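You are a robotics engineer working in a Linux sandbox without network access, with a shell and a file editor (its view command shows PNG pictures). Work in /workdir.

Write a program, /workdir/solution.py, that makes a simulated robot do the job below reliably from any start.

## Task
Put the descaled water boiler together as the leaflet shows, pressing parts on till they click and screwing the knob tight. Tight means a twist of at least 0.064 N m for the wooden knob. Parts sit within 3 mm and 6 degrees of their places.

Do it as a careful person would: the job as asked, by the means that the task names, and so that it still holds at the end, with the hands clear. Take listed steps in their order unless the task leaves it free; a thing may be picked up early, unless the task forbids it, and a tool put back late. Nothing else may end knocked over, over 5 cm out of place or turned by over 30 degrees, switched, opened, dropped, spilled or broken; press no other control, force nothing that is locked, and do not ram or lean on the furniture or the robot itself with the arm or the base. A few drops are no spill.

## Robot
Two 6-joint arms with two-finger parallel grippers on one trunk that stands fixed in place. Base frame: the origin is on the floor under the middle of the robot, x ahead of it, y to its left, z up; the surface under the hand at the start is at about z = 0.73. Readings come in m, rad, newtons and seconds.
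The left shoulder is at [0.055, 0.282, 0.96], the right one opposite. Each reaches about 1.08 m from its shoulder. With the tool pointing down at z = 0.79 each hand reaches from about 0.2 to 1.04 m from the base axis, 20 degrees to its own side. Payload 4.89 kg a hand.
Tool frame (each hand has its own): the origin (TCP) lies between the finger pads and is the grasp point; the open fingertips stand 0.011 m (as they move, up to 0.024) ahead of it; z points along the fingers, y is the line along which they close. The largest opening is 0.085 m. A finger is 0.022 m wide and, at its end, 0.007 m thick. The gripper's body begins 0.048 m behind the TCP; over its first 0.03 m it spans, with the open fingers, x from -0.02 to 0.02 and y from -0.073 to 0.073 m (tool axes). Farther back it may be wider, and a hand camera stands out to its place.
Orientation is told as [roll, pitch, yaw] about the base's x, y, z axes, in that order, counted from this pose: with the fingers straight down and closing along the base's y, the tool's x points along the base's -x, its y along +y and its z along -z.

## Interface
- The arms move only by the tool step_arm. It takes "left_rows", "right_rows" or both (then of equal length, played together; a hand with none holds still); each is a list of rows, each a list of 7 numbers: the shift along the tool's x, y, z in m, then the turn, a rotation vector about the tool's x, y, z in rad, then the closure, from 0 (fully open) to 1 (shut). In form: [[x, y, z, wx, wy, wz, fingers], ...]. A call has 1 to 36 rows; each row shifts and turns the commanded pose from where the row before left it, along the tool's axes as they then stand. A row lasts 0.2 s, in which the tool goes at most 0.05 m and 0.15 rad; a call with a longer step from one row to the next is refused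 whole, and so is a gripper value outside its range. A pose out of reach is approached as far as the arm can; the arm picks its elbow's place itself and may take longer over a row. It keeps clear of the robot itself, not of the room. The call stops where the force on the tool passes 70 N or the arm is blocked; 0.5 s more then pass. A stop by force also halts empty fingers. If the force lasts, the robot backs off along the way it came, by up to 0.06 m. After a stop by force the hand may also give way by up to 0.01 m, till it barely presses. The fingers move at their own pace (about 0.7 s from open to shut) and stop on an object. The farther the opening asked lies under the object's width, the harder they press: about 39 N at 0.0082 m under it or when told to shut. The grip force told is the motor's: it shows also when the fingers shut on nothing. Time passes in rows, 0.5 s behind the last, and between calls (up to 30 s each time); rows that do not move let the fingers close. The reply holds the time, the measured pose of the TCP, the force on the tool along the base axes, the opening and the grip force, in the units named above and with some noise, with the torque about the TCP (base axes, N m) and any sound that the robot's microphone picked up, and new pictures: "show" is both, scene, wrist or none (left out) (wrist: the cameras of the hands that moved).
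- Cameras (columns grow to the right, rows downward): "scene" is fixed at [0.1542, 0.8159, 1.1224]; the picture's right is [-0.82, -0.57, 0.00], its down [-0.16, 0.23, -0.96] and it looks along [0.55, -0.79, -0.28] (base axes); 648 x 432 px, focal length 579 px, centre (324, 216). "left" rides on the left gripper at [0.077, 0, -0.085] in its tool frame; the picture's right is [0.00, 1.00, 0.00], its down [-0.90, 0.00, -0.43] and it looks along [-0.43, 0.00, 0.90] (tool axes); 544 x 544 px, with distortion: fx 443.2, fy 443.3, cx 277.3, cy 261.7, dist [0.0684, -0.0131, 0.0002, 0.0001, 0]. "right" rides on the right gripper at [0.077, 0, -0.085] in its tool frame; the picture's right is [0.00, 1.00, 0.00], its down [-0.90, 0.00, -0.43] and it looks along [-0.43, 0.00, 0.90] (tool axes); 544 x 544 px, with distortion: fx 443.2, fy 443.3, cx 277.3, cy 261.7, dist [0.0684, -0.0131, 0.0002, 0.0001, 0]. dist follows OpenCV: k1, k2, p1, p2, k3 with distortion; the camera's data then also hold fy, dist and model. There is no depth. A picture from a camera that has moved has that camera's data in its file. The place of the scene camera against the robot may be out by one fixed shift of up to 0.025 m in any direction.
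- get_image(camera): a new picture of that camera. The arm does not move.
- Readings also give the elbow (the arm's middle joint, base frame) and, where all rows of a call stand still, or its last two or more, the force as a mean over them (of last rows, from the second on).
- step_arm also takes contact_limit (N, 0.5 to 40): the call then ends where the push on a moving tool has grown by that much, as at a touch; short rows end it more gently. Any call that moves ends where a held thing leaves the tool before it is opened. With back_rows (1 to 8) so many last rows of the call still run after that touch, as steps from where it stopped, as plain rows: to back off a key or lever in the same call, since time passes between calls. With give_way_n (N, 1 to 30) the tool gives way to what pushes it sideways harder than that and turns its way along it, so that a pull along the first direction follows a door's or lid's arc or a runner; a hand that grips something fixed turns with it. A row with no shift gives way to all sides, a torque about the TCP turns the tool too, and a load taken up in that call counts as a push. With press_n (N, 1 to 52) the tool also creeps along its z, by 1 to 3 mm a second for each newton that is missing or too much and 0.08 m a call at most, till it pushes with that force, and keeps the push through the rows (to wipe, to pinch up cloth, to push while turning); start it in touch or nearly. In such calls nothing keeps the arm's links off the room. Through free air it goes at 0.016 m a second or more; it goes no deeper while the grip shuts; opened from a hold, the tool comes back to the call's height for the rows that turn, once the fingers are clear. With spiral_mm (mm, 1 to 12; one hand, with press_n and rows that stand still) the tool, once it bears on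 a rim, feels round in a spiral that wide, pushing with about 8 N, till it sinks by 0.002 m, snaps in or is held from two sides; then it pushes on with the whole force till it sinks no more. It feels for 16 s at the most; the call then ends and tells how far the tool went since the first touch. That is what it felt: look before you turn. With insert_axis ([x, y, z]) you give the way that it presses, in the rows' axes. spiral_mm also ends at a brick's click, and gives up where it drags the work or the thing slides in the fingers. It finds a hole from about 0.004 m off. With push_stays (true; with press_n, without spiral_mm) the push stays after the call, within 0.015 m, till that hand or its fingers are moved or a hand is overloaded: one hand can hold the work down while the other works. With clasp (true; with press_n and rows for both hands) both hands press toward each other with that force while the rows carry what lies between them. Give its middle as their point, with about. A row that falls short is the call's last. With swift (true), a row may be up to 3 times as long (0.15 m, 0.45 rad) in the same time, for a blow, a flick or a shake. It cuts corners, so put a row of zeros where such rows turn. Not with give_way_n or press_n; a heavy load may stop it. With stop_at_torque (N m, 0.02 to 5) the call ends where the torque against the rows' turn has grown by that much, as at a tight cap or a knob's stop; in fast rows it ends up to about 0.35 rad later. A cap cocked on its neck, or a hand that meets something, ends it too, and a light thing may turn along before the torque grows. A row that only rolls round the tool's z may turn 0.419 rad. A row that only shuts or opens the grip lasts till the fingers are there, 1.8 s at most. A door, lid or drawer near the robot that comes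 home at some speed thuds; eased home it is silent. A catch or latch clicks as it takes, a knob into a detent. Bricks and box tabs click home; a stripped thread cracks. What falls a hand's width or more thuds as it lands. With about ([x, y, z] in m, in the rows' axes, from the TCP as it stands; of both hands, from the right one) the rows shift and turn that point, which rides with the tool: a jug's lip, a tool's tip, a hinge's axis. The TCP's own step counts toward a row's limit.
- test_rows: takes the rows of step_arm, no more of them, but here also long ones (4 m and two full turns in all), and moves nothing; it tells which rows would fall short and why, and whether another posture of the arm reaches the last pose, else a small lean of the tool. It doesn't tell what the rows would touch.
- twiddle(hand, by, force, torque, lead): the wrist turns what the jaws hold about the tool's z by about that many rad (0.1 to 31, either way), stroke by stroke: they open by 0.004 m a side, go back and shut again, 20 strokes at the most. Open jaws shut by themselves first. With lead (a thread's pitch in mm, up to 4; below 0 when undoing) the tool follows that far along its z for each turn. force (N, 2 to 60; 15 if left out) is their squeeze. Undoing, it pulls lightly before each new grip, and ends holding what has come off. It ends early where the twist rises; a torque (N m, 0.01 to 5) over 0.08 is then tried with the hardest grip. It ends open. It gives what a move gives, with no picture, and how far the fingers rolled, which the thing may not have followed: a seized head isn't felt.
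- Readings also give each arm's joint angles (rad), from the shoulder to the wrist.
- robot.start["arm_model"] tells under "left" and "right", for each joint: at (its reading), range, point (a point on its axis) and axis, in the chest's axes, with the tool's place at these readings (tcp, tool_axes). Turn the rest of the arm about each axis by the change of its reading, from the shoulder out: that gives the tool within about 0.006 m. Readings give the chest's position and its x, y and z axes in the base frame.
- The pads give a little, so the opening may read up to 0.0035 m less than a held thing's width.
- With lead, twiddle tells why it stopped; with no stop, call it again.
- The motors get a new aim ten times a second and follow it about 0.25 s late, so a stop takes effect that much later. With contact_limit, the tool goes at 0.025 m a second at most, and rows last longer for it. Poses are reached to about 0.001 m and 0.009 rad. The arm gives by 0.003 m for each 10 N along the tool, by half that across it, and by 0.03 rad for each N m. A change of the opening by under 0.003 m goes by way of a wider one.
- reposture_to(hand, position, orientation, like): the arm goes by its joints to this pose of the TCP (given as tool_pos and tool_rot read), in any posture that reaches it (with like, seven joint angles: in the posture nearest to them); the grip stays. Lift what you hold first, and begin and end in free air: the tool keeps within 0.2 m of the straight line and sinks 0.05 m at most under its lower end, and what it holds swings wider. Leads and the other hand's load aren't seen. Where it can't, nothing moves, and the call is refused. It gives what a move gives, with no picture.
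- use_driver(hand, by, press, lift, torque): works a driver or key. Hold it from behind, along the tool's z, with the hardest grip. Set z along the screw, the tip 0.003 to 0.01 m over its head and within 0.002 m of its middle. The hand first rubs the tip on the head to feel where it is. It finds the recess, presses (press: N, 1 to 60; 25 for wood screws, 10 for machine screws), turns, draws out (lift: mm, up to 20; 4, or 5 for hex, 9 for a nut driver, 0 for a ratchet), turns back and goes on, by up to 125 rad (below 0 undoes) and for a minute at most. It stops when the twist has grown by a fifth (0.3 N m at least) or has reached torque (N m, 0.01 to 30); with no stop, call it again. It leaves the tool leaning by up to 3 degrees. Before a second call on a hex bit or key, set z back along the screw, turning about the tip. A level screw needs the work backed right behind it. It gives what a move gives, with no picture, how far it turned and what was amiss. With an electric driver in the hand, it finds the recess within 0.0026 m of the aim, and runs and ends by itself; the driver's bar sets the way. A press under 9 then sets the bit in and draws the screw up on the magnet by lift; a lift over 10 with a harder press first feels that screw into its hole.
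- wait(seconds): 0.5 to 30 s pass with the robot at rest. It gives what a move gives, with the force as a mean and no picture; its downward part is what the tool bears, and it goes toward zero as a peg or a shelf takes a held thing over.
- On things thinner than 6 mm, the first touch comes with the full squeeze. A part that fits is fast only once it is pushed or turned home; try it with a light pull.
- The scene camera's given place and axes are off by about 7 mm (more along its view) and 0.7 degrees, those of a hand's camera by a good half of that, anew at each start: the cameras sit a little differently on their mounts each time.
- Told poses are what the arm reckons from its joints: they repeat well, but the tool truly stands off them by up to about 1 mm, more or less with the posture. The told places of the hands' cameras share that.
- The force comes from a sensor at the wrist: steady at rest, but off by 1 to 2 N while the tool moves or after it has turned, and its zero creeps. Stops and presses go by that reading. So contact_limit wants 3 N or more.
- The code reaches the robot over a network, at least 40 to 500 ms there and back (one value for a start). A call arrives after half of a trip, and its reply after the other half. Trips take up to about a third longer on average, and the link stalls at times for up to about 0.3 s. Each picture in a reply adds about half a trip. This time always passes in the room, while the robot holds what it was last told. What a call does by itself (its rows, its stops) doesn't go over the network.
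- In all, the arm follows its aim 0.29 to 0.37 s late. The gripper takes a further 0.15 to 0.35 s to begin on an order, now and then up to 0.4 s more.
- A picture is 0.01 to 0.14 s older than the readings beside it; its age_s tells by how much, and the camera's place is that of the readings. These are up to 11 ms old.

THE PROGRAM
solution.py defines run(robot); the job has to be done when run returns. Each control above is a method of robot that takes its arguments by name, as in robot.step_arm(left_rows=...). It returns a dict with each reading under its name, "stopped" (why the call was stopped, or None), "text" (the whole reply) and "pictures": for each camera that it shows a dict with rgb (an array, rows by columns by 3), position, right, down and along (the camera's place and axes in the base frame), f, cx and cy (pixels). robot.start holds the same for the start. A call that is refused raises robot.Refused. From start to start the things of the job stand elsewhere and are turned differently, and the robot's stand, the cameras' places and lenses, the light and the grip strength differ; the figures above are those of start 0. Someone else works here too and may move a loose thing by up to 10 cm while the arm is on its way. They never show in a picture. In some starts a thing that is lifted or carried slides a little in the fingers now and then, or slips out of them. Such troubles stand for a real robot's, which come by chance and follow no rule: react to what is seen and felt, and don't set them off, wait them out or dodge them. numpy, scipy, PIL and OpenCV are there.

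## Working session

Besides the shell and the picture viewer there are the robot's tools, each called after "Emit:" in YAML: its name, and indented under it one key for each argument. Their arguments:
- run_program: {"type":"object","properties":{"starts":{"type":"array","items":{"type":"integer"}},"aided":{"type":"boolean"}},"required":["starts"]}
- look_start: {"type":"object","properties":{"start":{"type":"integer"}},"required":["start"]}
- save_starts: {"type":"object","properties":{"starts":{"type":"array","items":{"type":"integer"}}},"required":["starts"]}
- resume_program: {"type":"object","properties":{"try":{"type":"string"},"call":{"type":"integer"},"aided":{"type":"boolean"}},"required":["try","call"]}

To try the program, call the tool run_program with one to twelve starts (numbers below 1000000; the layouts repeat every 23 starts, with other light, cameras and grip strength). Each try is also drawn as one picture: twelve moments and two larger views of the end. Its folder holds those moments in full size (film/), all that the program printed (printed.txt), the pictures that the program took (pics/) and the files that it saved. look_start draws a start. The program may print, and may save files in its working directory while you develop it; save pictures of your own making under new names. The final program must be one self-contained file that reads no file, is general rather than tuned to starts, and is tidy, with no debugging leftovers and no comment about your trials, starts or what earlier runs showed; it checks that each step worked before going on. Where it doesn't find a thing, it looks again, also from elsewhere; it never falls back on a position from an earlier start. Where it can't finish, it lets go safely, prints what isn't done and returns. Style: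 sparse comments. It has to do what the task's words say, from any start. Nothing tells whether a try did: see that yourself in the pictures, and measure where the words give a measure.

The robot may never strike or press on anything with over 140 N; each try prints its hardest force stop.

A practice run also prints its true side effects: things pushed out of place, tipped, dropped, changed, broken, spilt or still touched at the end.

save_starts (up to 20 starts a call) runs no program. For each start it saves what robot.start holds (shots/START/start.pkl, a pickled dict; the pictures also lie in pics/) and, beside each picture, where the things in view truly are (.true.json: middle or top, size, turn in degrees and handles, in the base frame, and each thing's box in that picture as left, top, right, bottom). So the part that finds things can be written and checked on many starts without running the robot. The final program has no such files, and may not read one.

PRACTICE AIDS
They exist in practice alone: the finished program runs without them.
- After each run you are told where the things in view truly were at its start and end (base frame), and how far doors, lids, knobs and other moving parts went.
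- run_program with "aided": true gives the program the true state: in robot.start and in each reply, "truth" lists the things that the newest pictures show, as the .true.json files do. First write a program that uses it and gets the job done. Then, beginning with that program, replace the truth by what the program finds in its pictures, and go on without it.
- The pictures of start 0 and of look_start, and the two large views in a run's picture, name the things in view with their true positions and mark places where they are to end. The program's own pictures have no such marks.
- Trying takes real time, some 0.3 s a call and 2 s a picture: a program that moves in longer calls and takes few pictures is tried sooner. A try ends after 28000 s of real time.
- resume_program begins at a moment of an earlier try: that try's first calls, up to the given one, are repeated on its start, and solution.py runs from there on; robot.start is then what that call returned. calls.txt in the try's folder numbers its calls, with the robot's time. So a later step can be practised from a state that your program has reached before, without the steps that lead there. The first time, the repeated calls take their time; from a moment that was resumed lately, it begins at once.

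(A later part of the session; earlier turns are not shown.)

```bash
cd /workdir && cat src/i_bench.py src/h_grip.py
```

```text
# ---------------------------------------------------------------- what is where

class Bench:
    def __init__(self, robot):
        self.robot = robot
        self.hands = [Hand(robot, side) for side in ("left", "right")]
        self.body = self.table = self.area = self.standing = None
        self.boards, self.views, self.fitted, self.snags = [], [], [], []
        self.loose = {}
        self.far = 0.7

    def whole(self, shape=BODY):
        return Group([(shape, pose())] + [(kind.shape, kind.seat) for kind in self.fitted])

    def boiler(self, shape=BODY):
        return [] if self.body is None else [(self.whole(shape), self.body)]

    def parts(self, without=None):
        standing = [(kind.shape, shifted(self.body @ kind.seat, kind.entry * Z)) for kind in KINDS if kind is self.standing]
        return [(kind.shape, T) for kind, T in self.loose.items() if kind is not without] + standing

    def aboard(self, kind):
        """Whether a loose part lies on the boiler, at or near its place."""
        off = apply(self.loose[kind], kind.shape.middle) - apply(self.body @ kind.seat, kind.shape.middle)
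        return norm(off[:2]) < 0.06 and off[2] > -0.02

    def ground(self, without=None):
        return Ground(self.boards + self.boiler(BULK) + self.parts(without) + self.snags, self.far)

    def level_at(self, point):
        if point[2] > TABLE + 0.12:
            return TABLE + (0.149 if LID in self.fitted else 0.14)
        on_board = any(outside(apply(T, shape.corners), point) < 0 for shape, T in self.boards)
        return BOARD_TOP if on_board else TABLE

    def levels_near(self, point):
        return {self.level_at(point + 0.012 * level(a)) for a in np.arange(8) * np.pi / 4}

    def handiest(self, point):
        return min(self.hands, key=lambda hand: norm(hand.arm.base - point))

    def other(self, hand):
        return self.hands[hand is self.hands[0]]

    def go(self, hand, goal, alone=True):
        if alone:
            self.park(self.other(hand))
        if hand.move(*self.ground().path(hand.arm, hand.aim, goal, hand.bulk())):
            raise Trouble(f"the {hand.side} hand was stopped on its way")
        if norm((hand.T - goal)[:3, 3]) > 2 * MM:
            hand.move(goal, contact_limit=6)
        if norm((hand.T - goal)[:3, 3]) > 8 * MM:
            hand.arm.tried += [goal, goal]
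            raise Trouble(f"the {hand.side} hand fell short")

    def park(self, *hands):
        for hand in sorted(hands, key=lambda hand: -hand.T[2, 3]):
            if norm((hand.T - hand.home)[:3, 3]) > 0.03:
                self.go(hand, hand.home, alone=False)

    def survey(self, shift=0.0):
        """Pictures of the whole table, both hands sweeping side by side."""
        self.views = []
        for (x, way), y in itertools.product(((0.72, 1), (0.56, -1), (0.4, 1)), (-0.21, 0, 0.21)):
            goals = [pose((x + shift, way * y + side, 1.08), DOWN) for side in (0.22, -0.22)]
            rows = {}
            for hand, goal in zip(self.hands, goals):
                hand.opening = 0 if hand.load else WIDE
                rows[hand.side + "_rows"] = hand.rows([goal])
            n = max(map(len, rows.values()))
            reply = self.robot.step_arm(**{name: r + [[0.0] * 6 + r[0][6:]] * (n - len(r)) for name, r in rows.items()})
            for hand, goal in zip(self.hands, goals):
                hand.read(reply)
                hand.arrive(goal)
                self.views.append(hand.look())

    def take_stock(self):
        """Finds the boiler, the boards and the loose parts in the survey's pictures."""
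        score, T = find_body(self.whole(), self.views)
        if score < 0.3:
            raise Trouble("the body is not to be seen")
        self.body = T
        self.boards = find_boards(self.views, self.boiler(BULK))
        note('boards', [show(T) for _, T in self.boards], 'body', round(score, 2), show(self.body))  #DEV
        if self.area is None:
            self.area = np.vstack([apply(T, shape.corners) for shape, T in self.boards])
            self.far = np.mean([T[0, 3] for _, T in self.boards]) + 0.13
        self.loose = {}
        taken = [*self.fitted, self.standing] + [hand.load.kind for hand in self.hands if hand.load]
        for kind in (FILTER, TUBE, LID, HANDLE, KNOB, LENS, COVER):
            if kind not in taken:
                self.spot(kind, self.views)

    def first_look(self):
        self.survey()
        for i in (0, 1):
            find_mount(self.views[i::2])
        self.table = find_table(self.views)
        self.take_stock()
        for hand in self.hands[::-1]:
            self.body = calibrate(self.see_body(hand, 3), self.body)

    def look_round(self, shift=0.0):
        self.park(*self.hands)
        self.survey(shift)
        self.take_stock()

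    def spot(self, kind, views, shun=()):
        """Looks for the part in the pictures and notes where it lies."""
        self.loose.pop(kind, None)
        screens = self.boiler(BULK) + self.parts()
        spots = candidates(kind, views, TABLE + 0.02, screens, self.table, self.area)
        if kind is TUBE:
            spots = [apply(T, PEG + 0.05 * Z) for shape, T in self.boards if shape is LID_BOARD] + spots
        if kind in SMALL and (HANDLE in self.fitted or LID in self.fitted):
            outline = apply(self.body, self.whole().corners)
            spots += candidates(kind, views, TABLE + 0.16, (), outline, outline)[:2]
        top = 0.33
        for point in spots:
            near = seeing(views, point, self.boiler(BULK))
            if top > 0.55 or not near or any(norm((point - p)[:2]) < 0.02 for p in shun):
                continue
            span = 0.3 * np.ptp(kind.shape.corners, axis=0).max() + 0.008
            fits = identify(kind, point, [self.level_at(point)], near, span, self.boiler(BULK))
            score, T = max(fits, key=lambda fit: fit[0])
            score *= colour_match(kind, T, near) * (1 if len(near) > 1 else 0.85)
            note('spot', kind.name, point, round(score, 2), len(near))  #DEV
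            if score > top:
                top, self.loose[kind] = score, T

    def close_views(self, hand, point, rise, count):
        """Pictures of a point from several sides."""
        ground, pts = self.ground(), np.vstack(gripper_points(WIDE, WIDE))
        ahead, options, views = unit((point - hand.arm.base) * (1, 1, 0)), [], []
        roll, around = hand.arm.joints(hand.T)[5], apply(inv(self.body), point + ring(0, 0.015, 0, 1)[0])
        for lean, turn in itertools.product((0, 0.3, 0.6), np.arange(16) * np.pi / 8):
            R = rot(np.cross(ahead, Z) * lean) @ rot(Z * turn) @ DOWN
            T = pose(point - rise * R[:, 2], R)
            lift = max(0.03 - ground.room(apply(T, pts)), ground.intrusion(apply(T, pts)), 0)
            T = shifted(T, lift * Z)
            if hand.arm.reaches(np.array([T, shifted(T, 0.06 * Z)])).all():
                eye = (T @ hand.camera)[:3, 3]
                hidden = point[2] < TABLE + 0.1 and self.whole().hides(around, apply(inv(self.body), eye)).mean() > 0.3
                options.append((3 * lean + 8 * lift + 3 * hidden + 0.15 * abs(hand.arm.joints(T)[5] - roll), T, eye))
        if not options:
            raise Trouble(f"the {hand.side} hand cannot get a view")
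        hand.opening = WIDE
        for _ in range(count):
            _, T, _ = min(options, key=lambda o: o[0] + 25 * sum(max(0.115 - norm(o[2] - v.eye), 0) for v in views))
            self.go(hand, T)
            views.append(hand.look())
        return views

    def onlooker(self, hand):
        """Brings the other hand to where its camera shows the top and the bottom of the part in this one."""
        other, ground, pts = self.other(hand), self.ground(), np.vstack(gripper_points(WIDE, WIDE))
        (shape, T), = hand.carried()
        point = (apply(T, shape.middle) + apply(self.body, BODY.middle)) / 2
        busy, options = arm_balls(hand.arm, hand.T), []
        leans = [0 * Z] + [lean * level(a) for lean in (0.3, 0.6) for a in np.arange(8) * np.pi / 4]
        for lean, turn, distance in itertools.product(leans, np.arange(12) * np.pi / 6, (0.29, 0.35, 0.42)):
            R = rot(lean) @ rot(Z * turn) @ DOWN
            ray = R @ other.camera[:3, :3] @ unit((0, -0.15, 1))
            tool = pose(point - distance * ray - R @ other.camera[:3, 3], R)
            if ground.room(apply(tool, pts)) > 0.03 and tool[2, 3] > TABLE + 0.18 and other.arm.reaches(tool):
                spare = clearance(arm_balls(other.arm, tool), busy)
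                cost = strain(other.arm, tool, ground) + 8 * distance + 3 * (ray @ T[:3, 1]) ** 2 + 30 * max(0.07 - spare, 0)
                if spare > 0.04 and cost < np.inf:
                    options.append((-cost, (cost, tool)))
        screens = Group([(Shape(plain=finger_blocks(hand.gap) + palm_blocks()), hand.T), (BULK, self.body)])
        ranked = []
        for cost, tool in best(options, 60):
            eye = (tool @ other.camera)[:3, 3]
            edges = shape.outline(apply(inv(T), eye))[0]
            heights = edges[~screens.hides(apply(T, edges), eye), 2] - shape.middle[2]
            ranked.append((-cost - sum(60 / (15 + (s * heights > 0.03).sum()) for s in (-1, 1)), tool))
        other.opening = WIDE
        for tool in best(ranked, 20):
            if all(clearance(arm_balls(other.arm, via), busy) > 0.02 for via in ground.path(other.arm, other.aim, tool, pts)):
                self.go(other, tool, alone=False)
                return other
        return hand

    def track_body(self, views, enough=0.42):
        """Updates the boiler's pose if it is still about where it was."""
        whole = self.whole()

        def fit(T):
            T = refine(whole, T, views, (2, 2, 0.01, 0.01, 0.01, 1.5), (8, 5, 3, 2, 1.5))
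            return support(whole, T, views), T

        score, T = fit(self.body)
        if score < 0.5:
            tries = [scan(whole, self.body @ pose(R=rot(Z * a * DEG)), views, 0.014, MM) for a in range(-24, 25, 3)]
            score, T = max([(score, T), *map(fit, best(tries, 2))], key=lambda pair: pair[0])
        note('body', views[0].name, round(score, 2), ((T - self.body)[:2, 3] / MM).round(1), round(rotvec(inv(self.body) @ T)[2] / DEG, 1))  #DEV
        keep(views, BODY, T)  #DEV
        if score > enough:
            self.body = T
        return score > enough

    def see_body(self, hand, count=2):
        for shift in (0.0, -0.05, None):
            views = self.close_views(hand, self.body[:3, 3] + 0.14 * Z, 0.11, count)
            if self.track_body(views):
                return views
            if shift is not None:
                self.look_round(shift)
        raise Trouble("the body is not to be seen")

    def inspect(self, kind, enough):
        """Measures from close by how the part lies; gives how well it shows, or 0 if it is not there."""
        point, aboard = apply(self.loose[kind], kind.shape.middle), self.aboard(kind)
        views = self.close_views(self.handiest(point), point, 0.05 + 0.6 * np.ptp(kind.shape.corners, axis=0).max(), 2)
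        fits = []
        if aboard:
            for view in views:
                view.screens.append((kind.shape, self.loose[kind]))
            self.track_body(views, 0.35)
            fits = near_seat(kind, self.body @ kind.seat, views, self.boiler())
        if kind in SMALL or not aboard:
            fits += identify(kind, point, self.levels_near(point), views, 0.008, self.boiler())
        if 0.25 < max(score for score, _ in fits) < 0.52:
            fits += askew(kind.shape, fits, views, self.boiler())
        score, T = max(fits, key=lambda fit: fit[0])
        note('close', kind.name, views[0].name, sorted({(round(a, 2), round(U[2, 2], 1)) for a, U in fits})[::-1][:2], round(colour_match(kind, T, views, 0.1), 2), show(T), against_truth(kind, T))  #DEV
        keep(views, kind.shape, T)  #DEV
        if score * colour_match(kind, T, views, 0.1) > (0.52 if aboard and kind is LID else enough * kind.clarity):
            self.loose[kind] = T
            return score
        self.spot(kind, views)
        return 0

    def see_part(self, kind):
        """Finds the part; if it is not where it was, looks over the whole table again, and on the boiler."""
        for shift, enough in ((None, 0.48), (0.0, 0.46), (-0.05, 0.42), (0.04, 0.38)):
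            if shift is not None:
                self.look_round(shift)
            shun = []
            while kind in self.loose and len(shun) < 3:
                shun.append(apply(self.loose[kind], kind.shape.middle))
                if score := self.inspect(kind, enough):
                    return score
                if kind not in self.loose and shift is not None:
                    self.spot(kind, self.views, shun)
            if shift is not None:
                self.loose[kind] = self.body @ kind.seat
                if score := self.inspect(kind, enough) or kind in self.loose and self.inspect(kind, enough):
                    return score
        raise Lost(f"the {kind.name} is not to be found")


# ---------------------------------------------------------------- choosing grips

PLAY = 9 * MM


@functools.cache
def holds(side, tilt, flip):
    """Tool poses in the part's frame, those whose pads bear best first, each with its cost."""
    R = rot(Y * tilt * DEG) @ DOWN @ rot(Z * np.pi * flip)
    tips = box(np.arange(-20, 21), [0], np.arange(-8, 20, 0.5)) * MM
    q = side.patch @ R - tips[:, None]
    inside = np.minimum(11 * MM - abs(q[..., 0]), 13 * MM - abs(q[..., 2] + 13 * MM))
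    bearing = np.clip(inside / (2 * MM) + 0.25, 0, 1).mean(1)
    costs = side.cost + 2.5 * (1 - bearing) + 20 * abs(tips[:, 0]) + 10 * tips[:, 2]
    order = [i for i in np.argsort(costs) if bearing[i] > 0.25]
    return side.T[:3, :3] @ R, apply(side.T, (tips[order] - finger_tip(side.width) * Z) @ R.T), costs[order]


class Grip:
    def __init__(self, cost, part, hold, width):
        self.cost, self.part, self.hold, self.width = cost, part, hold, width
        self.tool = part @ hold
        self.tips, self.rest = gripper_points(width, width + PLAY)

    def clear_of(self, ground, tool):
        return ground.room(apply(tool, self.tips), ground.near) > 0.8 * MM and ground.room(apply(tool, self.rest)) > 4 * MM


def depth_along(kind, down):
    return (kind.shape.corners @ down).max()


def grips(kind, T, ground, down, depth, lean):
    """Ways to take the part and set it down with its side down lowest, the gripper reaching depth that way at most."""
    found = []
    spins = kind.spins[:12] if kind.round and abs(down[2]) > 0.99 else kind.spins
    if kind.round and abs(T[2, 2]) < 0.9:
        T = T @ pose(R=rot(Z * heading(T[2, :2])))
    for spin, side, tilt, flip in itertools.product(spins, kind.sides, range(-180, 180, 15), (0, 1)):
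        part = T @ spin
        R, places, costs = holds(side, tilt, flip)
        now, then = -part[2, :3] @ R, down @ R
        if now[2] < np.cos(63 * DEG) or then[2] < np.cos(lean + DEG) or max(abs(now[1]), abs(then[1])) > 0.45:
            continue
        pts = np.vstack(gripper_points(side.width, side.width + PLAY))
        allowed = np.ones(len(places), bool)
        for d, limit in ((-part[2, :3], depth_along(kind, -part[2, :3]) - MM), (down, depth)):
            allowed &= places @ d + (pts @ (d @ R)).max() < limit
        awkward = 0.6 * (np.arccos(min(now[2], 1)) ** 3 + np.arccos(min(then[2], 1)) ** 3) + 4 * (now[1] ** 2 + then[1] ** 2)
        apart = pts[(abs(pts[:, 1]) > side.width / 2 + 2 * MM) | (pts[:, 2] < -0.03)]
        apart = np.vstack([apart - now * up for up in np.arange(0, 0.031, 0.003)])
        allowed = np.flatnonzero(allowed)
        for i in (*allowed[:120:4], *allowed[120::17]):
            grip = Grip(costs[i] + awkward, part, pose(places[i], R), side.width)
            if grip.clear_of(ground, grip.tool) and not kind.shape.meets(apply(grip.hold, apart)):
                grip.cost += 0.4 * (ground.room(apply(grip.tool, grip.tips)) < 0)
                found.append(grip)
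                break
    return sorted(found, key=lambda g: g.cost)


def strain(arm, tool, ground):
    """How unhandy this tool pose is for the arm; infinite where it cannot be had."""
    if not arm.reaches(np.array([tool, shifted(tool, max(TABLE + 0.24 - tool[2, 3], 0.05) * Z)])).all():
        return np.inf
    q, links = arm.joints(tool), arm_points(arm, tool)
    if ground.room(links) < 0.01:
        return np.inf
    cloud = np.vstack([links, apply(tool, gripper_points(0.02, 0.03)[1])])
    return (12 * ground.intrusion(cloud) + 0.01 * q[5] ** 4 + 0.3 * (q[4] - np.pi / 2) ** 2 + 0.6 * max(1.5 - q[2], 0) ** 2
            + 0.5 * max(-tool[2, 0], 0))


def stop_short(kind, tool, width):
    """How far above its seat the part has to stay for the opening gripper, given in the body's frame, to keep clear."""
    pts = apply(tool, np.vstack(gripper_points(width, width + PLAY)))
    tops = 0.141 * (norm(pts[:, :2]) < 0.06 if kind is HANDLE else norm(pts[:, :2]) > 0.047)
    if kind is LENS:
        tops[outside(apply(COVER.seat, COVER.shape.corners), pts) < 4 * MM] = 0.152
    return max((tops - pts[:, 2]).max(), -0.01)


class Plan:
    """Which hand takes a part how, and where to: its seat, or a handier place on the table."""

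    def __init__(self, cost=np.inf, hand=None, grip=None, goal=None, direct=True):
        self.cost, self.hand, self.grip, self.goal, self.direct = cost, hand, grip, goal, direct


def takes(hands, options, ground):
    found = ((grip.cost + strain(hand.arm, grip.tool, ground), hand, grip) for grip in options for hand in hands)
    return sorted(itertools.islice((take for take in found if take[0] < np.inf), 100), key=lambda take: take[0])


def direct_plan(kind, T, hands, ground, body):
    plan = Plan()
    for cost, hand, grip in takes(hands, grips(kind, T, ground, -Z, -kind.floor, kind.lean), ground):
        for spin in kind.spins[::2 if kind.round else 1] if cost < plan.cost else ():
            tool = kind.seat @ spin @ grip.hold
            blind = BODY.hides(apply(kind.seat, [1.2 * kind.entry * Z]), (tool @ hand.camera)[:3, 3] + kind.entry * Z)[0]
            total = cost + strain(hand.arm, body @ tool, ground) + 0.3 * (blind and kind is not HANDLE)
            if total < plan.cost and stop_short(kind, tool, grip.width) < kind.slack:
                plan = Plan(total, hand, grip, kind.seat @ spin)
    return plan


def lifts_onto(kind, T, hands, ground, down):
    return takes(hands, grips(kind, T, ground, down, depth_along(kind, down) + kind.drop, 60 * DEG), ground)[:30]


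def work_left(kind, T, hands, ground, body):
    """About what it will cost to get a part that lies at T into its place."""
    if kind is LID and T[2, 2] < 0:
        return righting_plan(T, hands, ground, [T[:3, 3] * (1, 1, 0) + BOARD_TOP * Z]).cost
    cost = min(direct_plan(kind, T, hands, ground, body).cost, 14)
    for extra, down in zip((3, 6), kind.rests):
        if cost > extra and -T[2, :3] @ down < 0.9 and kind is not HANDLE:
            cost = min([cost] + [extra + take[0] for take in lifts_onto(kind, T, hands, ground, down)])
        if -T[2, :3] @ down > 0.9:
            break
    return cost


def detour_plan(kind, T, hands, ground, body, spots):
    """The best way to lay the part down elsewhere: on a handier side, or as it lies but turned."""
    plan, now = Plan(), np.argmin(kind.rests @ T[2, :3])
    for down in kind.rests[sorted({0, min(1, len(kind.rests) - 1), now})]:
        options = lifts_onto(kind, T, hands, ground, down)
        upright = kind.round and abs(down[2]) > 0.99
        for spot in spots:
            onward = None
            for yaw in np.arange(12) * np.pi / 6:
                there = resting(kind, down, yaw, spot, spot[2])
                puts = [(cost + strain(hand.arm, there @ grip.hold, ground), hand, grip) for cost, hand, grip in options
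                        if cost + 1 < plan.cost and grip.clear_of(ground, shifted(there @ grip.hold, (kind.drop + MM) * Z))]
                cost, hand, grip = min(puts, key=lambda put: put[0], default=(np.inf, None, None))
                if cost + 1 < plan.cost:
                    if onward is None or not upright:
                        onward = work_left(kind, there, hands, ground, body)
                    if cost + onward + 1 < plan.cost:
                        plan = Plan(cost + onward + 1, hand, grip, there, False)
    return plan


def righting_plan(T, hands, ground, spots):
    """Takes the overturned lid by its raised edge and leans it the other way, so that it settles upright."""
    plan, across, inward = Plan(), unit((0.3, 0, 0.95)), unit((-0.95, 0, 0.3))
    opened = np.vstack([pts - back * Z for pts in gripper_points(0.014, WIDE) for back in (0, 0.02)])
    for turn, way in itertools.product(range(-90, 91, 30), (-1, 1)):
        hold = pose((32 * MM, 0, 10.8 * MM) - finger_tip(0.014) * inward, frame(inward, way * across))
        grip = Grip(abs(turn) / 60, T @ pose(R=rot(Z * (heading(T[2, :2]) + turn * DEG))), hold, 0.014)
        if not all(grip.clear_of(ground, grip.tool @ pose(-back * Z)) for back in (0, 0.03)):
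            continue
        for (cost, hand, _), spot, yaw in itertools.product(takes(hands, [grip], ground), spots, np.arange(12) * np.pi / 6):
            there = resting(LID, -X - Z, yaw, spot - 0.025 * level(yaw), spot[2])
            cost += strain(hand.arm, there @ hold, ground)
            if cost < plan.cost and ground.room(apply(there @ hold, opened)) > 2 * MM:
                plan = Plan(cost, hand, grip, there, False)
    return plan


def stacked(tool):
    """Whether one finger stands over the other."""
    return abs(tool[2, 1]) > 0.55


def way_out(tool):
    return -tool[:3, 2] if stacked(tool) else Z
```

```bash
cd /workdir && cat lg sm; ls; ls -d runs/* tries/* 2>/dev/null | tail -12
```

```text
#!/bin/bash
# lg RUN START [from to] : overview, or everything between two times
f=$(printf "/workdir/runs/%03d_start%s/log.txt" $1 $2)
if [ -z "$3" ]; then grep -v "  mv\| spot " $f | cut -c1-${W:-170}; else awk -v a=$3 -v b=$4 '$1>=a && $1<=b' $f | grep -v " spot " | cut -c1-${W:-150}; fi
#!/bin/bash
for d in $(printf "/workdir/runs/%03d_start*" $1); do s=${d##*start}; echo -n "$s $(./lg $1 $s | grep rails | cut -d' ' -f3 | tr '\n' ' ') "; ./lg $1 $s | grep "probe\|spiral\|TROUBLE\|push\|twist\|plan\|boards\| close " | awk '{printf "%s ", $2}' | sed 's/probe /./g; s/plan/|/g; s/close /c/g'; echo; done
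build.sh
dev
final.sh
lg
pics
py
res.sh
runs
shots
sm
solution.py
src
start0
tools
v
runs/034_start139
runs/034_start140
runs/034_start141
runs/034_start142
runs/035_start143
runs/035_start144
runs/035_start145
runs/035_start146
runs/035_start147
runs/035_start148
runs/035_start149
runs/035_start150
```

```bash
cd /workdir && W=200 ./lg 35 146 581 600; echo ...; W=200 ./lg 35 146 663 692; echo ...; W=200 ./lg 35 146 740 760; echo ...; W=200 ./lg 35 146 805 815; echo ...;  W=200 ./lg 35 146 883 897; echo ...; W=200 ./lg 35 146 969 993; ls runs/035_start146 | head -30
```

```text
581    mv l 17  [0.44   0.3004 0.871 ] err [0.6 0.2 0.2] 5 F [1. 1. 0.] gap 85.1  
581 close lid 77 [(0.73, 1.0), (0.68, 1.0)] 1 [0.4403 0.3007 0.7375] 0.1 
581 direct lid 0.46
581 plan ('left', array([ 0. ,  0. , 43.3]), array([ 0.,  0., -1.]), array([-0., -0., -1.]), array([-1., -0.,  0.]))
588    mv l 11  [0.4405 0.3007 0.8099] err [ 0.2  0.  -0.9] 5 F [1. 1. 0.] gap 36.8  
588 hover 79 0.65 [0.1 0.1]
590    mv l 2 5 [0.4404 0.3005 0.7805] err [-0.1 -0.3 -0.3] 4 F [-0. -0.  0.] gap 36.8  
592    mv l 1  [0.4404 0.3005 0.7805] err [-0.  -0.2 -0.2] 7 F [-0.  0.  0.] gap 27.6  
593    mv l 3  [0.4404 0.3008 0.8153] err [-0.   0.2 -0.3] 4 F [-0.  0. -0.] gap 0.0  
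593 TROUBLE the lid slipped out of the fingers
594    mv l 1  [0.4402 0.3007 0.8158] err [-0.2  0.   0.3] 2 F [-0. -0.  0.] gap 9.9  
596    mv l 3  [0.4401 0.3006 0.8506] err [-0.2 -0.1 -0. ] 1 F [0. 0. 0.] gap 9.9  
599    mv l 12  [0.4002 0.5401 1.0807] err [0.2 0.1 0.7] 3 F [-0. -0.  0.] gap 9.9  
599 boards ['[0.5429 0.2209 0.73  ] 2.3', '[ 0.5792 -0.2794  0.73  ] -0.8'] body 0.54 [ 0.5965 -0.0325  0.73  ] -14.2
...
663    mv l 17  [0.4407 0.2989 0.8697] err [ 0.9  0.7 -0.1] 4 F [-1. -0. -0.] gap 85.1  
663 close lid 98 [(0.72, 1.0), (0.67, 1.0)] 1 [0.4405 0.2988 0.7371] 0.0 
663 direct lid 0.45
663 plan ('left', array([ 0. ,  0. , 43.3]), array([ 0.,  0., -1.]), array([-0., -0., -1.]), array([-1., -0.,  0.]))
671    mv l 19  [0.4404 0.2998 0.8097] err [-0.1  1.  -0.7] 7 F [-1.  0.  0.] gap 36.3  
671 hover 100 0.66 [0.2 0.1]
673    mv l 2 5 [0.4402 0.2996 0.7804] err [-0.5  0.7 -0. ] 4 F [ 0. -0.  0.] gap 36.3  
675    mv l 1  [0.4402 0.2996 0.7804] err [-0.3  0.4 -0. ] 3 F [ 0. -0.  0.] gap 27.1  
676    mv l 3  [0.4398 0.2998 0.8152] err [-0.6  0.5 -0.2] 2 F [ 0. -0. -1.] gap 27.1  
680    mv l 15  [ 0.5976 -0.0327  0.9417] err [ 1.6 -0.3 -1.6] 5 F [ 0.  0. -0.] gap 27.1  
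681    mv l 1 6 [ 0.5965 -0.0329  0.9434] err [ 0.5 -0.5  0.1] 5 F [-0. -0. -1.] gap 27.1  
681 in hand 101 0.64 [-0.2  0.   0.1] [-0.   0.1  0. ] 
681 body 101 0.41 [-1.4  0.6] -0.1
684    mv l 2  [ 0.5965 -0.0329  0.9434] err [ 0.3 -0.3  0. ] 3 F [-0. -0. -1.] gap 27.1  
689    mv l 24  [0.3998 0.5401 1.081 ] err [-0.2  0.1  1. ] 6 F [-0. -0. -0.] gap 27.1  
689 boards ['[ 0.5791 -0.2796  0.73  ] -0.9', '[0.5436 0.2214 0.73  ] 2.4'] body 0.59 [ 0.5967 -0.0323  0.73  ] -14.1
...
741    mv r 19  [ 0.4003 -0.5406  1.0793] err [ 0.3 -0.6 -0.7] 1 F [ 0. -0.  0.] gap 85.1  
747    mv l 20  [ 0.5962 -0.0318  0.9435] err [0.2 0.3 0.1] 5 F [-0. -0. -1.] gap 27.1  
747 in hand 120 0.47 [0.3 0.  1.6] [-0.   0.3 -0. ] 
747 body 120 0.42 [-1.1  0.4] -0.2
749    mv l 2  [ 0.5971 -0.0313  0.9432] err [ 0.6  0.8 -0.2] 4 F [-1. -0. -1.] gap 27.1  
755    mv l 23  [0.4004 0.5399 1.0779] err [ 0.4 -0.1 -2.1] 2 F [-0. -1. -1.] gap 27.1  
756    mv l 1 6 [0.4    0.5409 1.0803] err [0.  0.9 0.3] 2 F [-0.  0. -1.] gap 27.1  
756 boards ['[ 0.5791 -0.2796  0.73  ] -0.9', '[0.544  0.2205 0.73  ] 2.1'] body 0.57 [ 0.5967 -0.0329  0.73  ] -14.1
...
808    mv r 19  [ 0.3998 -0.5405  1.079 ] err [-0.2 -0.5 -1. ] 2 F [ 0. -0.  0.] gap 85.1  
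813    mv l 20  [0.6066 0.034  0.977 ] err [10.3 66.8 32. ] 26 F [-0.  0. -0.] gap 0.0 row 19 (left hand): the held thing left the tool; the commanded  thud
813 TROUBLE the lid slipped out of the fingers
...
883    mv l 17  [0.6051 0.1498 0.8695] err [-0.2 -0.3 -0.3] 8 F [0. 0. 0.] gap 85.1  
883 close lid 157 [(0.73, 1.0), (0.67, 1.0)] 1 [0.6054 0.15   0.7366] -0.0 
883 direct lid 0.45
883 plan ('left', array([ 0. ,  0. , 43.3]), array([ 0.,  0., -1.]), array([-0.,  0., -1.]), array([-0.97,  0.26,  0.  ]))
889    mv l 13  [0.6057 0.15   0.8101] err [0.3 0.  0.2] 3 F [-0.  0.  0.] gap 37.3  
889 hover 159 0.65 [ 0.2 -0.1]
891    mv l 2 5 [0.6053 0.1503 0.7798] err [-0.3  0.4 -0.1] 3 F [ 0. -0. -0.] gap 37.3  
893    mv l 1  [0.605  0.1506 0.7799] err [-0.5  0.5  0. ] 7 F [ 0. -1.  0.] gap 27.6  
894    mv l 3  [0.6053 0.1505 0.8154] err [0.  0.2 0.5] 3 F [ 0. -0. -0.] gap 25.5  
895    mv l 10  [0.6067 0.1513 0.8312] err [  11.4  183.1 -112.1] 14 F [ 2. -0. -2.] gap 0.0 row 3 (left hand): the held thing left the tool; the commanded p 
895 TROUBLE the lid slipped out of the fingers
897    mv l 1  [0.6052 0.1506 0.8313] err [-1.5 -0.7  0.1] 4 F [ 0.  0. -0.] gap 9.9  
...
969    mv l 17  [0.5991 0.1462 0.8701] err [0.4 0.3 0.1] 4 F [ 0. -0. -0.] gap 84.9  
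969 close lid 178 [(0.73, 1.0), (0.68, 1.0)] 1 [0.599  0.146  0.7368] -0.0 
969 direct lid 0.45
969 plan ('left', array([ 0. ,  0. , 43.3]), array([ 0.,  0., -1.]), array([-0.,  0., -1.]), array([-0.97,  0.26,  0.  ]))
975    mv l 13  [0.5993 0.1461 0.8094] err [ 0.3  0.1 -0.7] 5 F [-0. -0.  0.] gap 37.3  
975 hover 180 0.68 [ 0.2 -0. ]
977    mv l 2 5 [0.5988 0.1463 0.7801] err [-0.3  0.3 -0. ] 5 F [-0. -0. -0.] gap 37.3  
979    mv l 1  [0.5987 0.1463 0.7801] err [-0.3  0.2 -0. ] 5 F [-0. -0.  0.] gap 27.1  
980    mv l 3  [0.5986 0.1463 0.8151] err [-0.3  0.1 -0. ] 3 F [-0. -0. -1.] gap 27.1  
984    mv l 10  [ 0.595  -0.0324  0.9435] err [-0.9  0.1  0.2] 5 F [ 0.  0. -1.] gap 27.1  
984 in hand 181 0.59 [ 0.  -0.1  0. ] [0.1 0.1 0. ] 
984 body 181 0.41 [-0.8  0.7] -0.0
986    mv l 2  [ 0.596  -0.0322  0.9433] err [-0.4  0.5 -0.1] 3 F [ 0.  0. -1.] gap 27.1  
990    mv l 23  [0.5161 0.4569 1.0773] err [116.1 -83.1  -2.7] 75 F [ 0. -0.  0.] gap 0.0 row 18 (left hand): the held thing left the tool; the commanded  thud, thud, thud
990 TROUBLE the lid slipped out of the fingers
992    mv l 6  [0.4014 0.5398 1.0795] err [ 1.4 -0.2 -0.5] 6 F [ 0. -0. -0.] gap 0.0  
992 boards ['[0.5426 0.2209 0.73  ] 2.2', '[ 0.5793 -0.2796  0.73  ] -0.9'] body 0.54 [ 0.5963 -0.0326  0.73  ] -14.1
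calls.txt
film
film.png
kept.pk
log.txt
pics
printed.txt
solution.py
state_041_attempt_filter.pk
state_055_insert_filter.pk
state_068_attempt_tube.pk
state_083_insert_tube.pk
state_087_attempt_handle.pk
state_103_insert_handle.pk
state_122_attempt_cover.pk
state_134_attempt_cover.pk
state_178_attempt_cover.pk
state_191_insert_cover.pk
state_224_attempt_lens.pk
state_237_insert_lens.pk
state_247_attempt_lid.pk
state_260_attempt_lid.pk
state_366_attempt_lid.pk
state_408_attempt_lid.pk
state_450_attempt_lid.pk
v000.pkl
v001.pkl
v002.pkl
v003.pkl
v004.pkl
```

```bash
cd /workdir && cat dev/rec.py; cat tools/ov.py; cat runs/035_start146/printed.txt; grep -n "left the tool\|slid\|slip" runs/035_start146/calls.txt | cut -c1-300 | head
```

```text
import pickle, time
np.set_printoptions(precision=4, suppress=True, linewidth=200, legacy='1.25')
NM = dict(zip(KINDS, ['scale filter', 'steam tube', 'water boiler handle', 'switch cover', 'lamp lens', 'water boiler lid', 'wooden knob']))
_look = Hand.look
_n = [0]; _truth = {}; _t = [0.0]; _log = []; _kept = []
def look(self):
    v = _look(self)
    picture, truth = v.picture, _last[0].get('truth')
    _truth.update({t['name']: t for t in truth or []})
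    d = dict(picture); d['rgb'] = cv2.imencode('.png', d['rgb'])[1]
    pickle.dump(dict(pic=d, side=self.side, tool=self.T, gap=self.gap, camera=self.camera, offset=self.mount.offset, truth=truth), open(f'v{_n[0]:03d}.pkl', 'wb'))
    v.name = _n[0]; _n[0] += 1
    return v
Hand.look = look
def note(*a):
    if not _log: _log.append(open('log.txt', 'w'))
    print(f'{_t[0]:.0f}', *a, file=_log[0], flush=True)
def show(T): return f"{T[:3,3]} {Rotation.from_matrix(T[:3,:3]).as_euler('ZYZ',degrees=True).round(1) if T[2,2] < 0.9999 else round(heading(T[:3,0]) / DEG, 1)}"
def log_move(h, target, rows, options):
    _t[0] = h.reply['time_s']
    note('   mv', h.side[0], len(rows), options.get('contact_limit', ''), h.T[:3, 3], 'err', ((h.T - target)[:3, 3] / MM).round(1), round(1000 * norm(rotvec(inv(target) @ h.T))), 'F', h.force.round(0), 'gap', round(h.gap / MM, 1), h.stopped[11:75], h.reply.get('heard') or '')
def against_truth(kind, T):
    t = _truth.get(NM[kind])
    return '' if t is None else f"TRUTH {((apply(T, kind.shape.middle) - t['centre']) / MM).round(1)} tilt {np.arccos(np.clip(T[2, 2], -1, 1)) / DEG:.1f}/{t['tilt']}"
def keep(views, shape, T, others=()):
    name = next((k.name for k in KINDS if k.shape is shape), 'body')
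    _kept.extend((v.name, name, T, v.mount.offset) for v in views)
    pickle.dump(_kept, open('kept.pk', 'wb'))
def verdict(job):
    print('fitted', len(job.fitted), 'pics', _n[0], 'cpu', round(time.process_time()))
def after(job, hand, kind):
    pass
import io, base64, zlib
_calls = [0]; _last = [{}]
class Counted:
    def __init__(self, robot): self._r = robot
    def __getattr__(self, name):
        a = getattr(self._r, name)
        if name in ('start', 'Refused'): return a
        def call(**kw):
            _calls[0] += 1
            _last[0] = a(**kw)
            return _last[0]
        return call
def _globals(): return {k: v for k, v in globals().items() if isinstance(v, (Kind, Shape)) or (isinstance(v, type) and v.__module__ == __name__)}
def mark(job, tag, *extra):
    ids = {id(v): k for k, v in _globals().items()}; ids[id(job.robot)] = 'robot'; ids[id(job.views)] = 'views'
    for h in job.hands: ids[id(h.reply)] = 'reply'
    with open(f'state_{_calls[0]:03d}_{tag}.pk', 'wb') as f:
        p = pickle.Pickler(f); p.persistent_id = lambda o: ids.get(id(o)); p.dump((job, extra))
def unmark(robot, text):
    g = dict(_globals(), robot=Counted(robot), views=[], reply=robot.start)
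    u = pickle.Unpickler(io.BytesIO(zlib.decompress(base64.b64decode(text)))); u.persistent_load = g.__getitem__
    return u.load()
_run, _attempt, _insert = run, Job.attempt, Job.insert
def run(robot): _run(Counted(robot))
def attempt(self, kind):
    mark(self, 'attempt_' + kind.name.split()[-1], kind); return _attempt(self, kind)
def insert(self, hand, seat):
    mark(self, 'insert_' + hand.load.kind.name.split()[-1], hand, seat); return _insert(self, hand, seat)
Job.attempt, Job.insert = attempt, insert
from L import *
# ov.py RUN START SIZE name:view ...
d=rundir(sys.argv[1],sys.argv[2]); V=load(d); K=pickle.load(open(d+'/kept.pk','rb')); S={k.name:k.shape for k in KINDS}; S['body']=BODY
ims=[]; size=int(sys.argv[3])
for a in sys.argv[4:]:
    nm,n=a.split(':'); dots=not n.endswith('-'); n=int(n.rstrip('-'))
    k=[k for k in K if k[0]==n and nm in k[1]][-1]; V[n].mount.offset=k[3]
    ims.append(overlay(V[n],S[k[1]],k[2],size,0.55,dots=dots))
mont(ims,'/workdir/v/a.png',min(len(ims),1400//size),1)
trying again: the switch cover slipped out of the fingers
trying again: the lid slipped out of the fingers
trying again: the lid slipped out of the fingers
trying again: the lid slipped out of the fingers
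trying again: the lid slipped out of the fingers
giving up: the lid is not to be found; not fitted: lid, knob
fitted 5 pics 246 cpu 388
```

```bash
cd /workdir && ./py tools/ov.py 35 146 460 body:101 body:120 body:181 && for r in 33 34 35; do for d in runs/0${r}_start*; do s=${d##*start}; echo -n "$s: "; ./lg $r $s | awk '/ close /{k=$3} / in hand /{h=1;next} / body /{if(h)printf "%s=%s ", substr(k,1,3), $4} {h=0}'; echo; done; done
```

```text
127: sca=0.75 sca=0.7 ste=0.65 ste=0.5 swi=0.62 swi=0.58 lam=0.59 lam=0.57 lid=0.53 lid=0.53 kno=0.72 kno=0.67 
128: sca=0.64 sca=0.59 ste=0.61 ste=0.46 swi=0.57 swi=0.53 lam=0.51 lam=0.5 lid=0.55 lid=0.52 kno=0.61 kno=0.61 
129: sca=0.65 sca=0.6 ste=0.59 ste=0.47 swi=0.51 swi=0.51 lam=0.45 lam=0.47 lid=0.49 lid=0.49 kno=0.56 kno=0.54 
130: sca=0.66 sca=0.64 ste=0.68 ste=0.45 swi=0.52 swi=0.52 lam=0.49 lam=0.48 lid=0.53 lid=0.53 kno=0.63 kno=0.62 
131: sca=0.68 sca=0.65 ste=0.73 ste=0.49 swi=0.54 swi=0.53 lam=0.57 lam=0.5 lid=0.51 lid=0.48 kno=0.6 kno=0.58 
132: sca=0.66 sca=0.6 ste=0.57 ste=0.39 swi=0.57 swi=0.58 lam=0.57 lam=0.55 lid=0.48 lid=0.49 kno=0.6 kno=0.57 
133: sca=0.59 sca=0.54 ste=0.66 ste=0.47 swi=0.54 swi=0.53 lam=0.6 lam=0.56 lid=0.53 lid=0.47 kno=0.61 kno=0.58 
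134: sca=0.73 sca=0.68 ste=0.69 ste=0.49 swi=0.54 swi=0.54 lam=0.59 lam=0.62 lid=0.51 lid=0.49 kno=0.63 kno=0.6 
135: sca=0.72 sca=0.65 ste=0.7 ste=0.51 swi=0.63 swi=0.58 lam=0.55 lam=0.48 lid=0.56 lid=0.56 kno=0.65 kno=0.64 
136: sca=0.72 sca=0.64 ste=0.64 ste=0.5 swi=0.61 swi=0.61 lam=0.59 lam=0.54 lid=0.49 lid=0.49 kno=0.61 kno=0.59 
137: sca=0.75 sca=0.72 ste=0.65 ste=0.5 swi=0.59 swi=0.6 lam=0.63 lam=0.56 lid=0.51 lid=0.51 kno=0.7 kno=0.67 
138: sca=0.72 sca=0.67 ste=0.69 ste=0.48 swi=0.52 swi=0.52 lam=0.45 lam=0.44 lid=0.56 lid=0.59 kno=0.66 kno=0.65 
139: sca=0.73 sca=0.67 ste=0.71 ste=0.48 swi=0.53 swi=0.51 lam=0.53 lam=0.54 lid=0.58 lid=0.58 kno=0.66 kno=0.64 
140: sca=0.74 sca=0.67 ste=0.68 ste=0.57 swi=0.56 swi=0.51 lam=0.49 lam=0.5 lid=0.47 lid=0.49 kno=0.63 kno=0.61 
141: sca=0.71 sca=0.65 ste=0.59 ste=0.44 swi=0.58 swi=0.54 lam=0.58 lam=0.54 lid=0.47 lid=0.46 kno=0.59 kno=0.55 
142: sca=0.83 sca=0.77 ste=0.62 ste=0.5 swi=0.6 swi=0.59 lam=0.57 lam=0.53 lid=0.52 lid=0.51 kno=0.63 kno=0.6 
143: sca=0.71 sca=0.67 ste=0.75 ste=0.55 swi=0.52 swi=0.5 lam=0.67 lam=0.66 lid=0.53 lid=0.49 kno=0.72 kno=0.7 
144: sca=0.7 sca=0.65 ste=0.68 ste=0.46 swi=0.55 swi=0.54 lam=0.62 lam=0.55 lid=0.52 lid=0.49 kno=0.62 kno=0.6 
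145: sca=0.67 sca=0.55 ste=0.55 ste=0.42 swi=0.5 swi=0.49 lam=0.54 lam=0.52 lid=0.52 lid=0.47 kno=0.58 kno=0.56 
146: sca=0.6 sca=0.48 ste=0.58 ste=0.39 swi=0.53 swi=0.5 lam=0.64 lam=0.59 lid=0.41 lid=0.42 lid=0.41 
147: sca=0.61 sca=0.6 ste=0.65 ste=0.43 swi=0.71 swi=0.7 lam=0.59 lam=0.59 lid=0.54 lid=0.54 kno=0.6 kno=0.61 
148: sca=0.58 sca=0.57 ste=0.65 ste=0.43 swi=0.54 swi=0.52 swi=0.55 swi=0.56 lam=0.5 lam=0.44 lid=0.54 lid=0.51 kno=0.63 kno=0.6 
149: sca=0.82 sca=0.78 ste=0.74 ste=0.6 swi=0.5 swi=0.52 lam=0.55 lam=0.51 lid=0.53 lid=0.51 kno=0.64 kno=0.61 
150: sca=0.77 sca=0.73 ste=0.73 ste=0.55 swi=0.52 swi=0.54 lam=0.57 lam=0.54 lid=0.5 lid=0.51 kno=0.58 kno=0.52 
```

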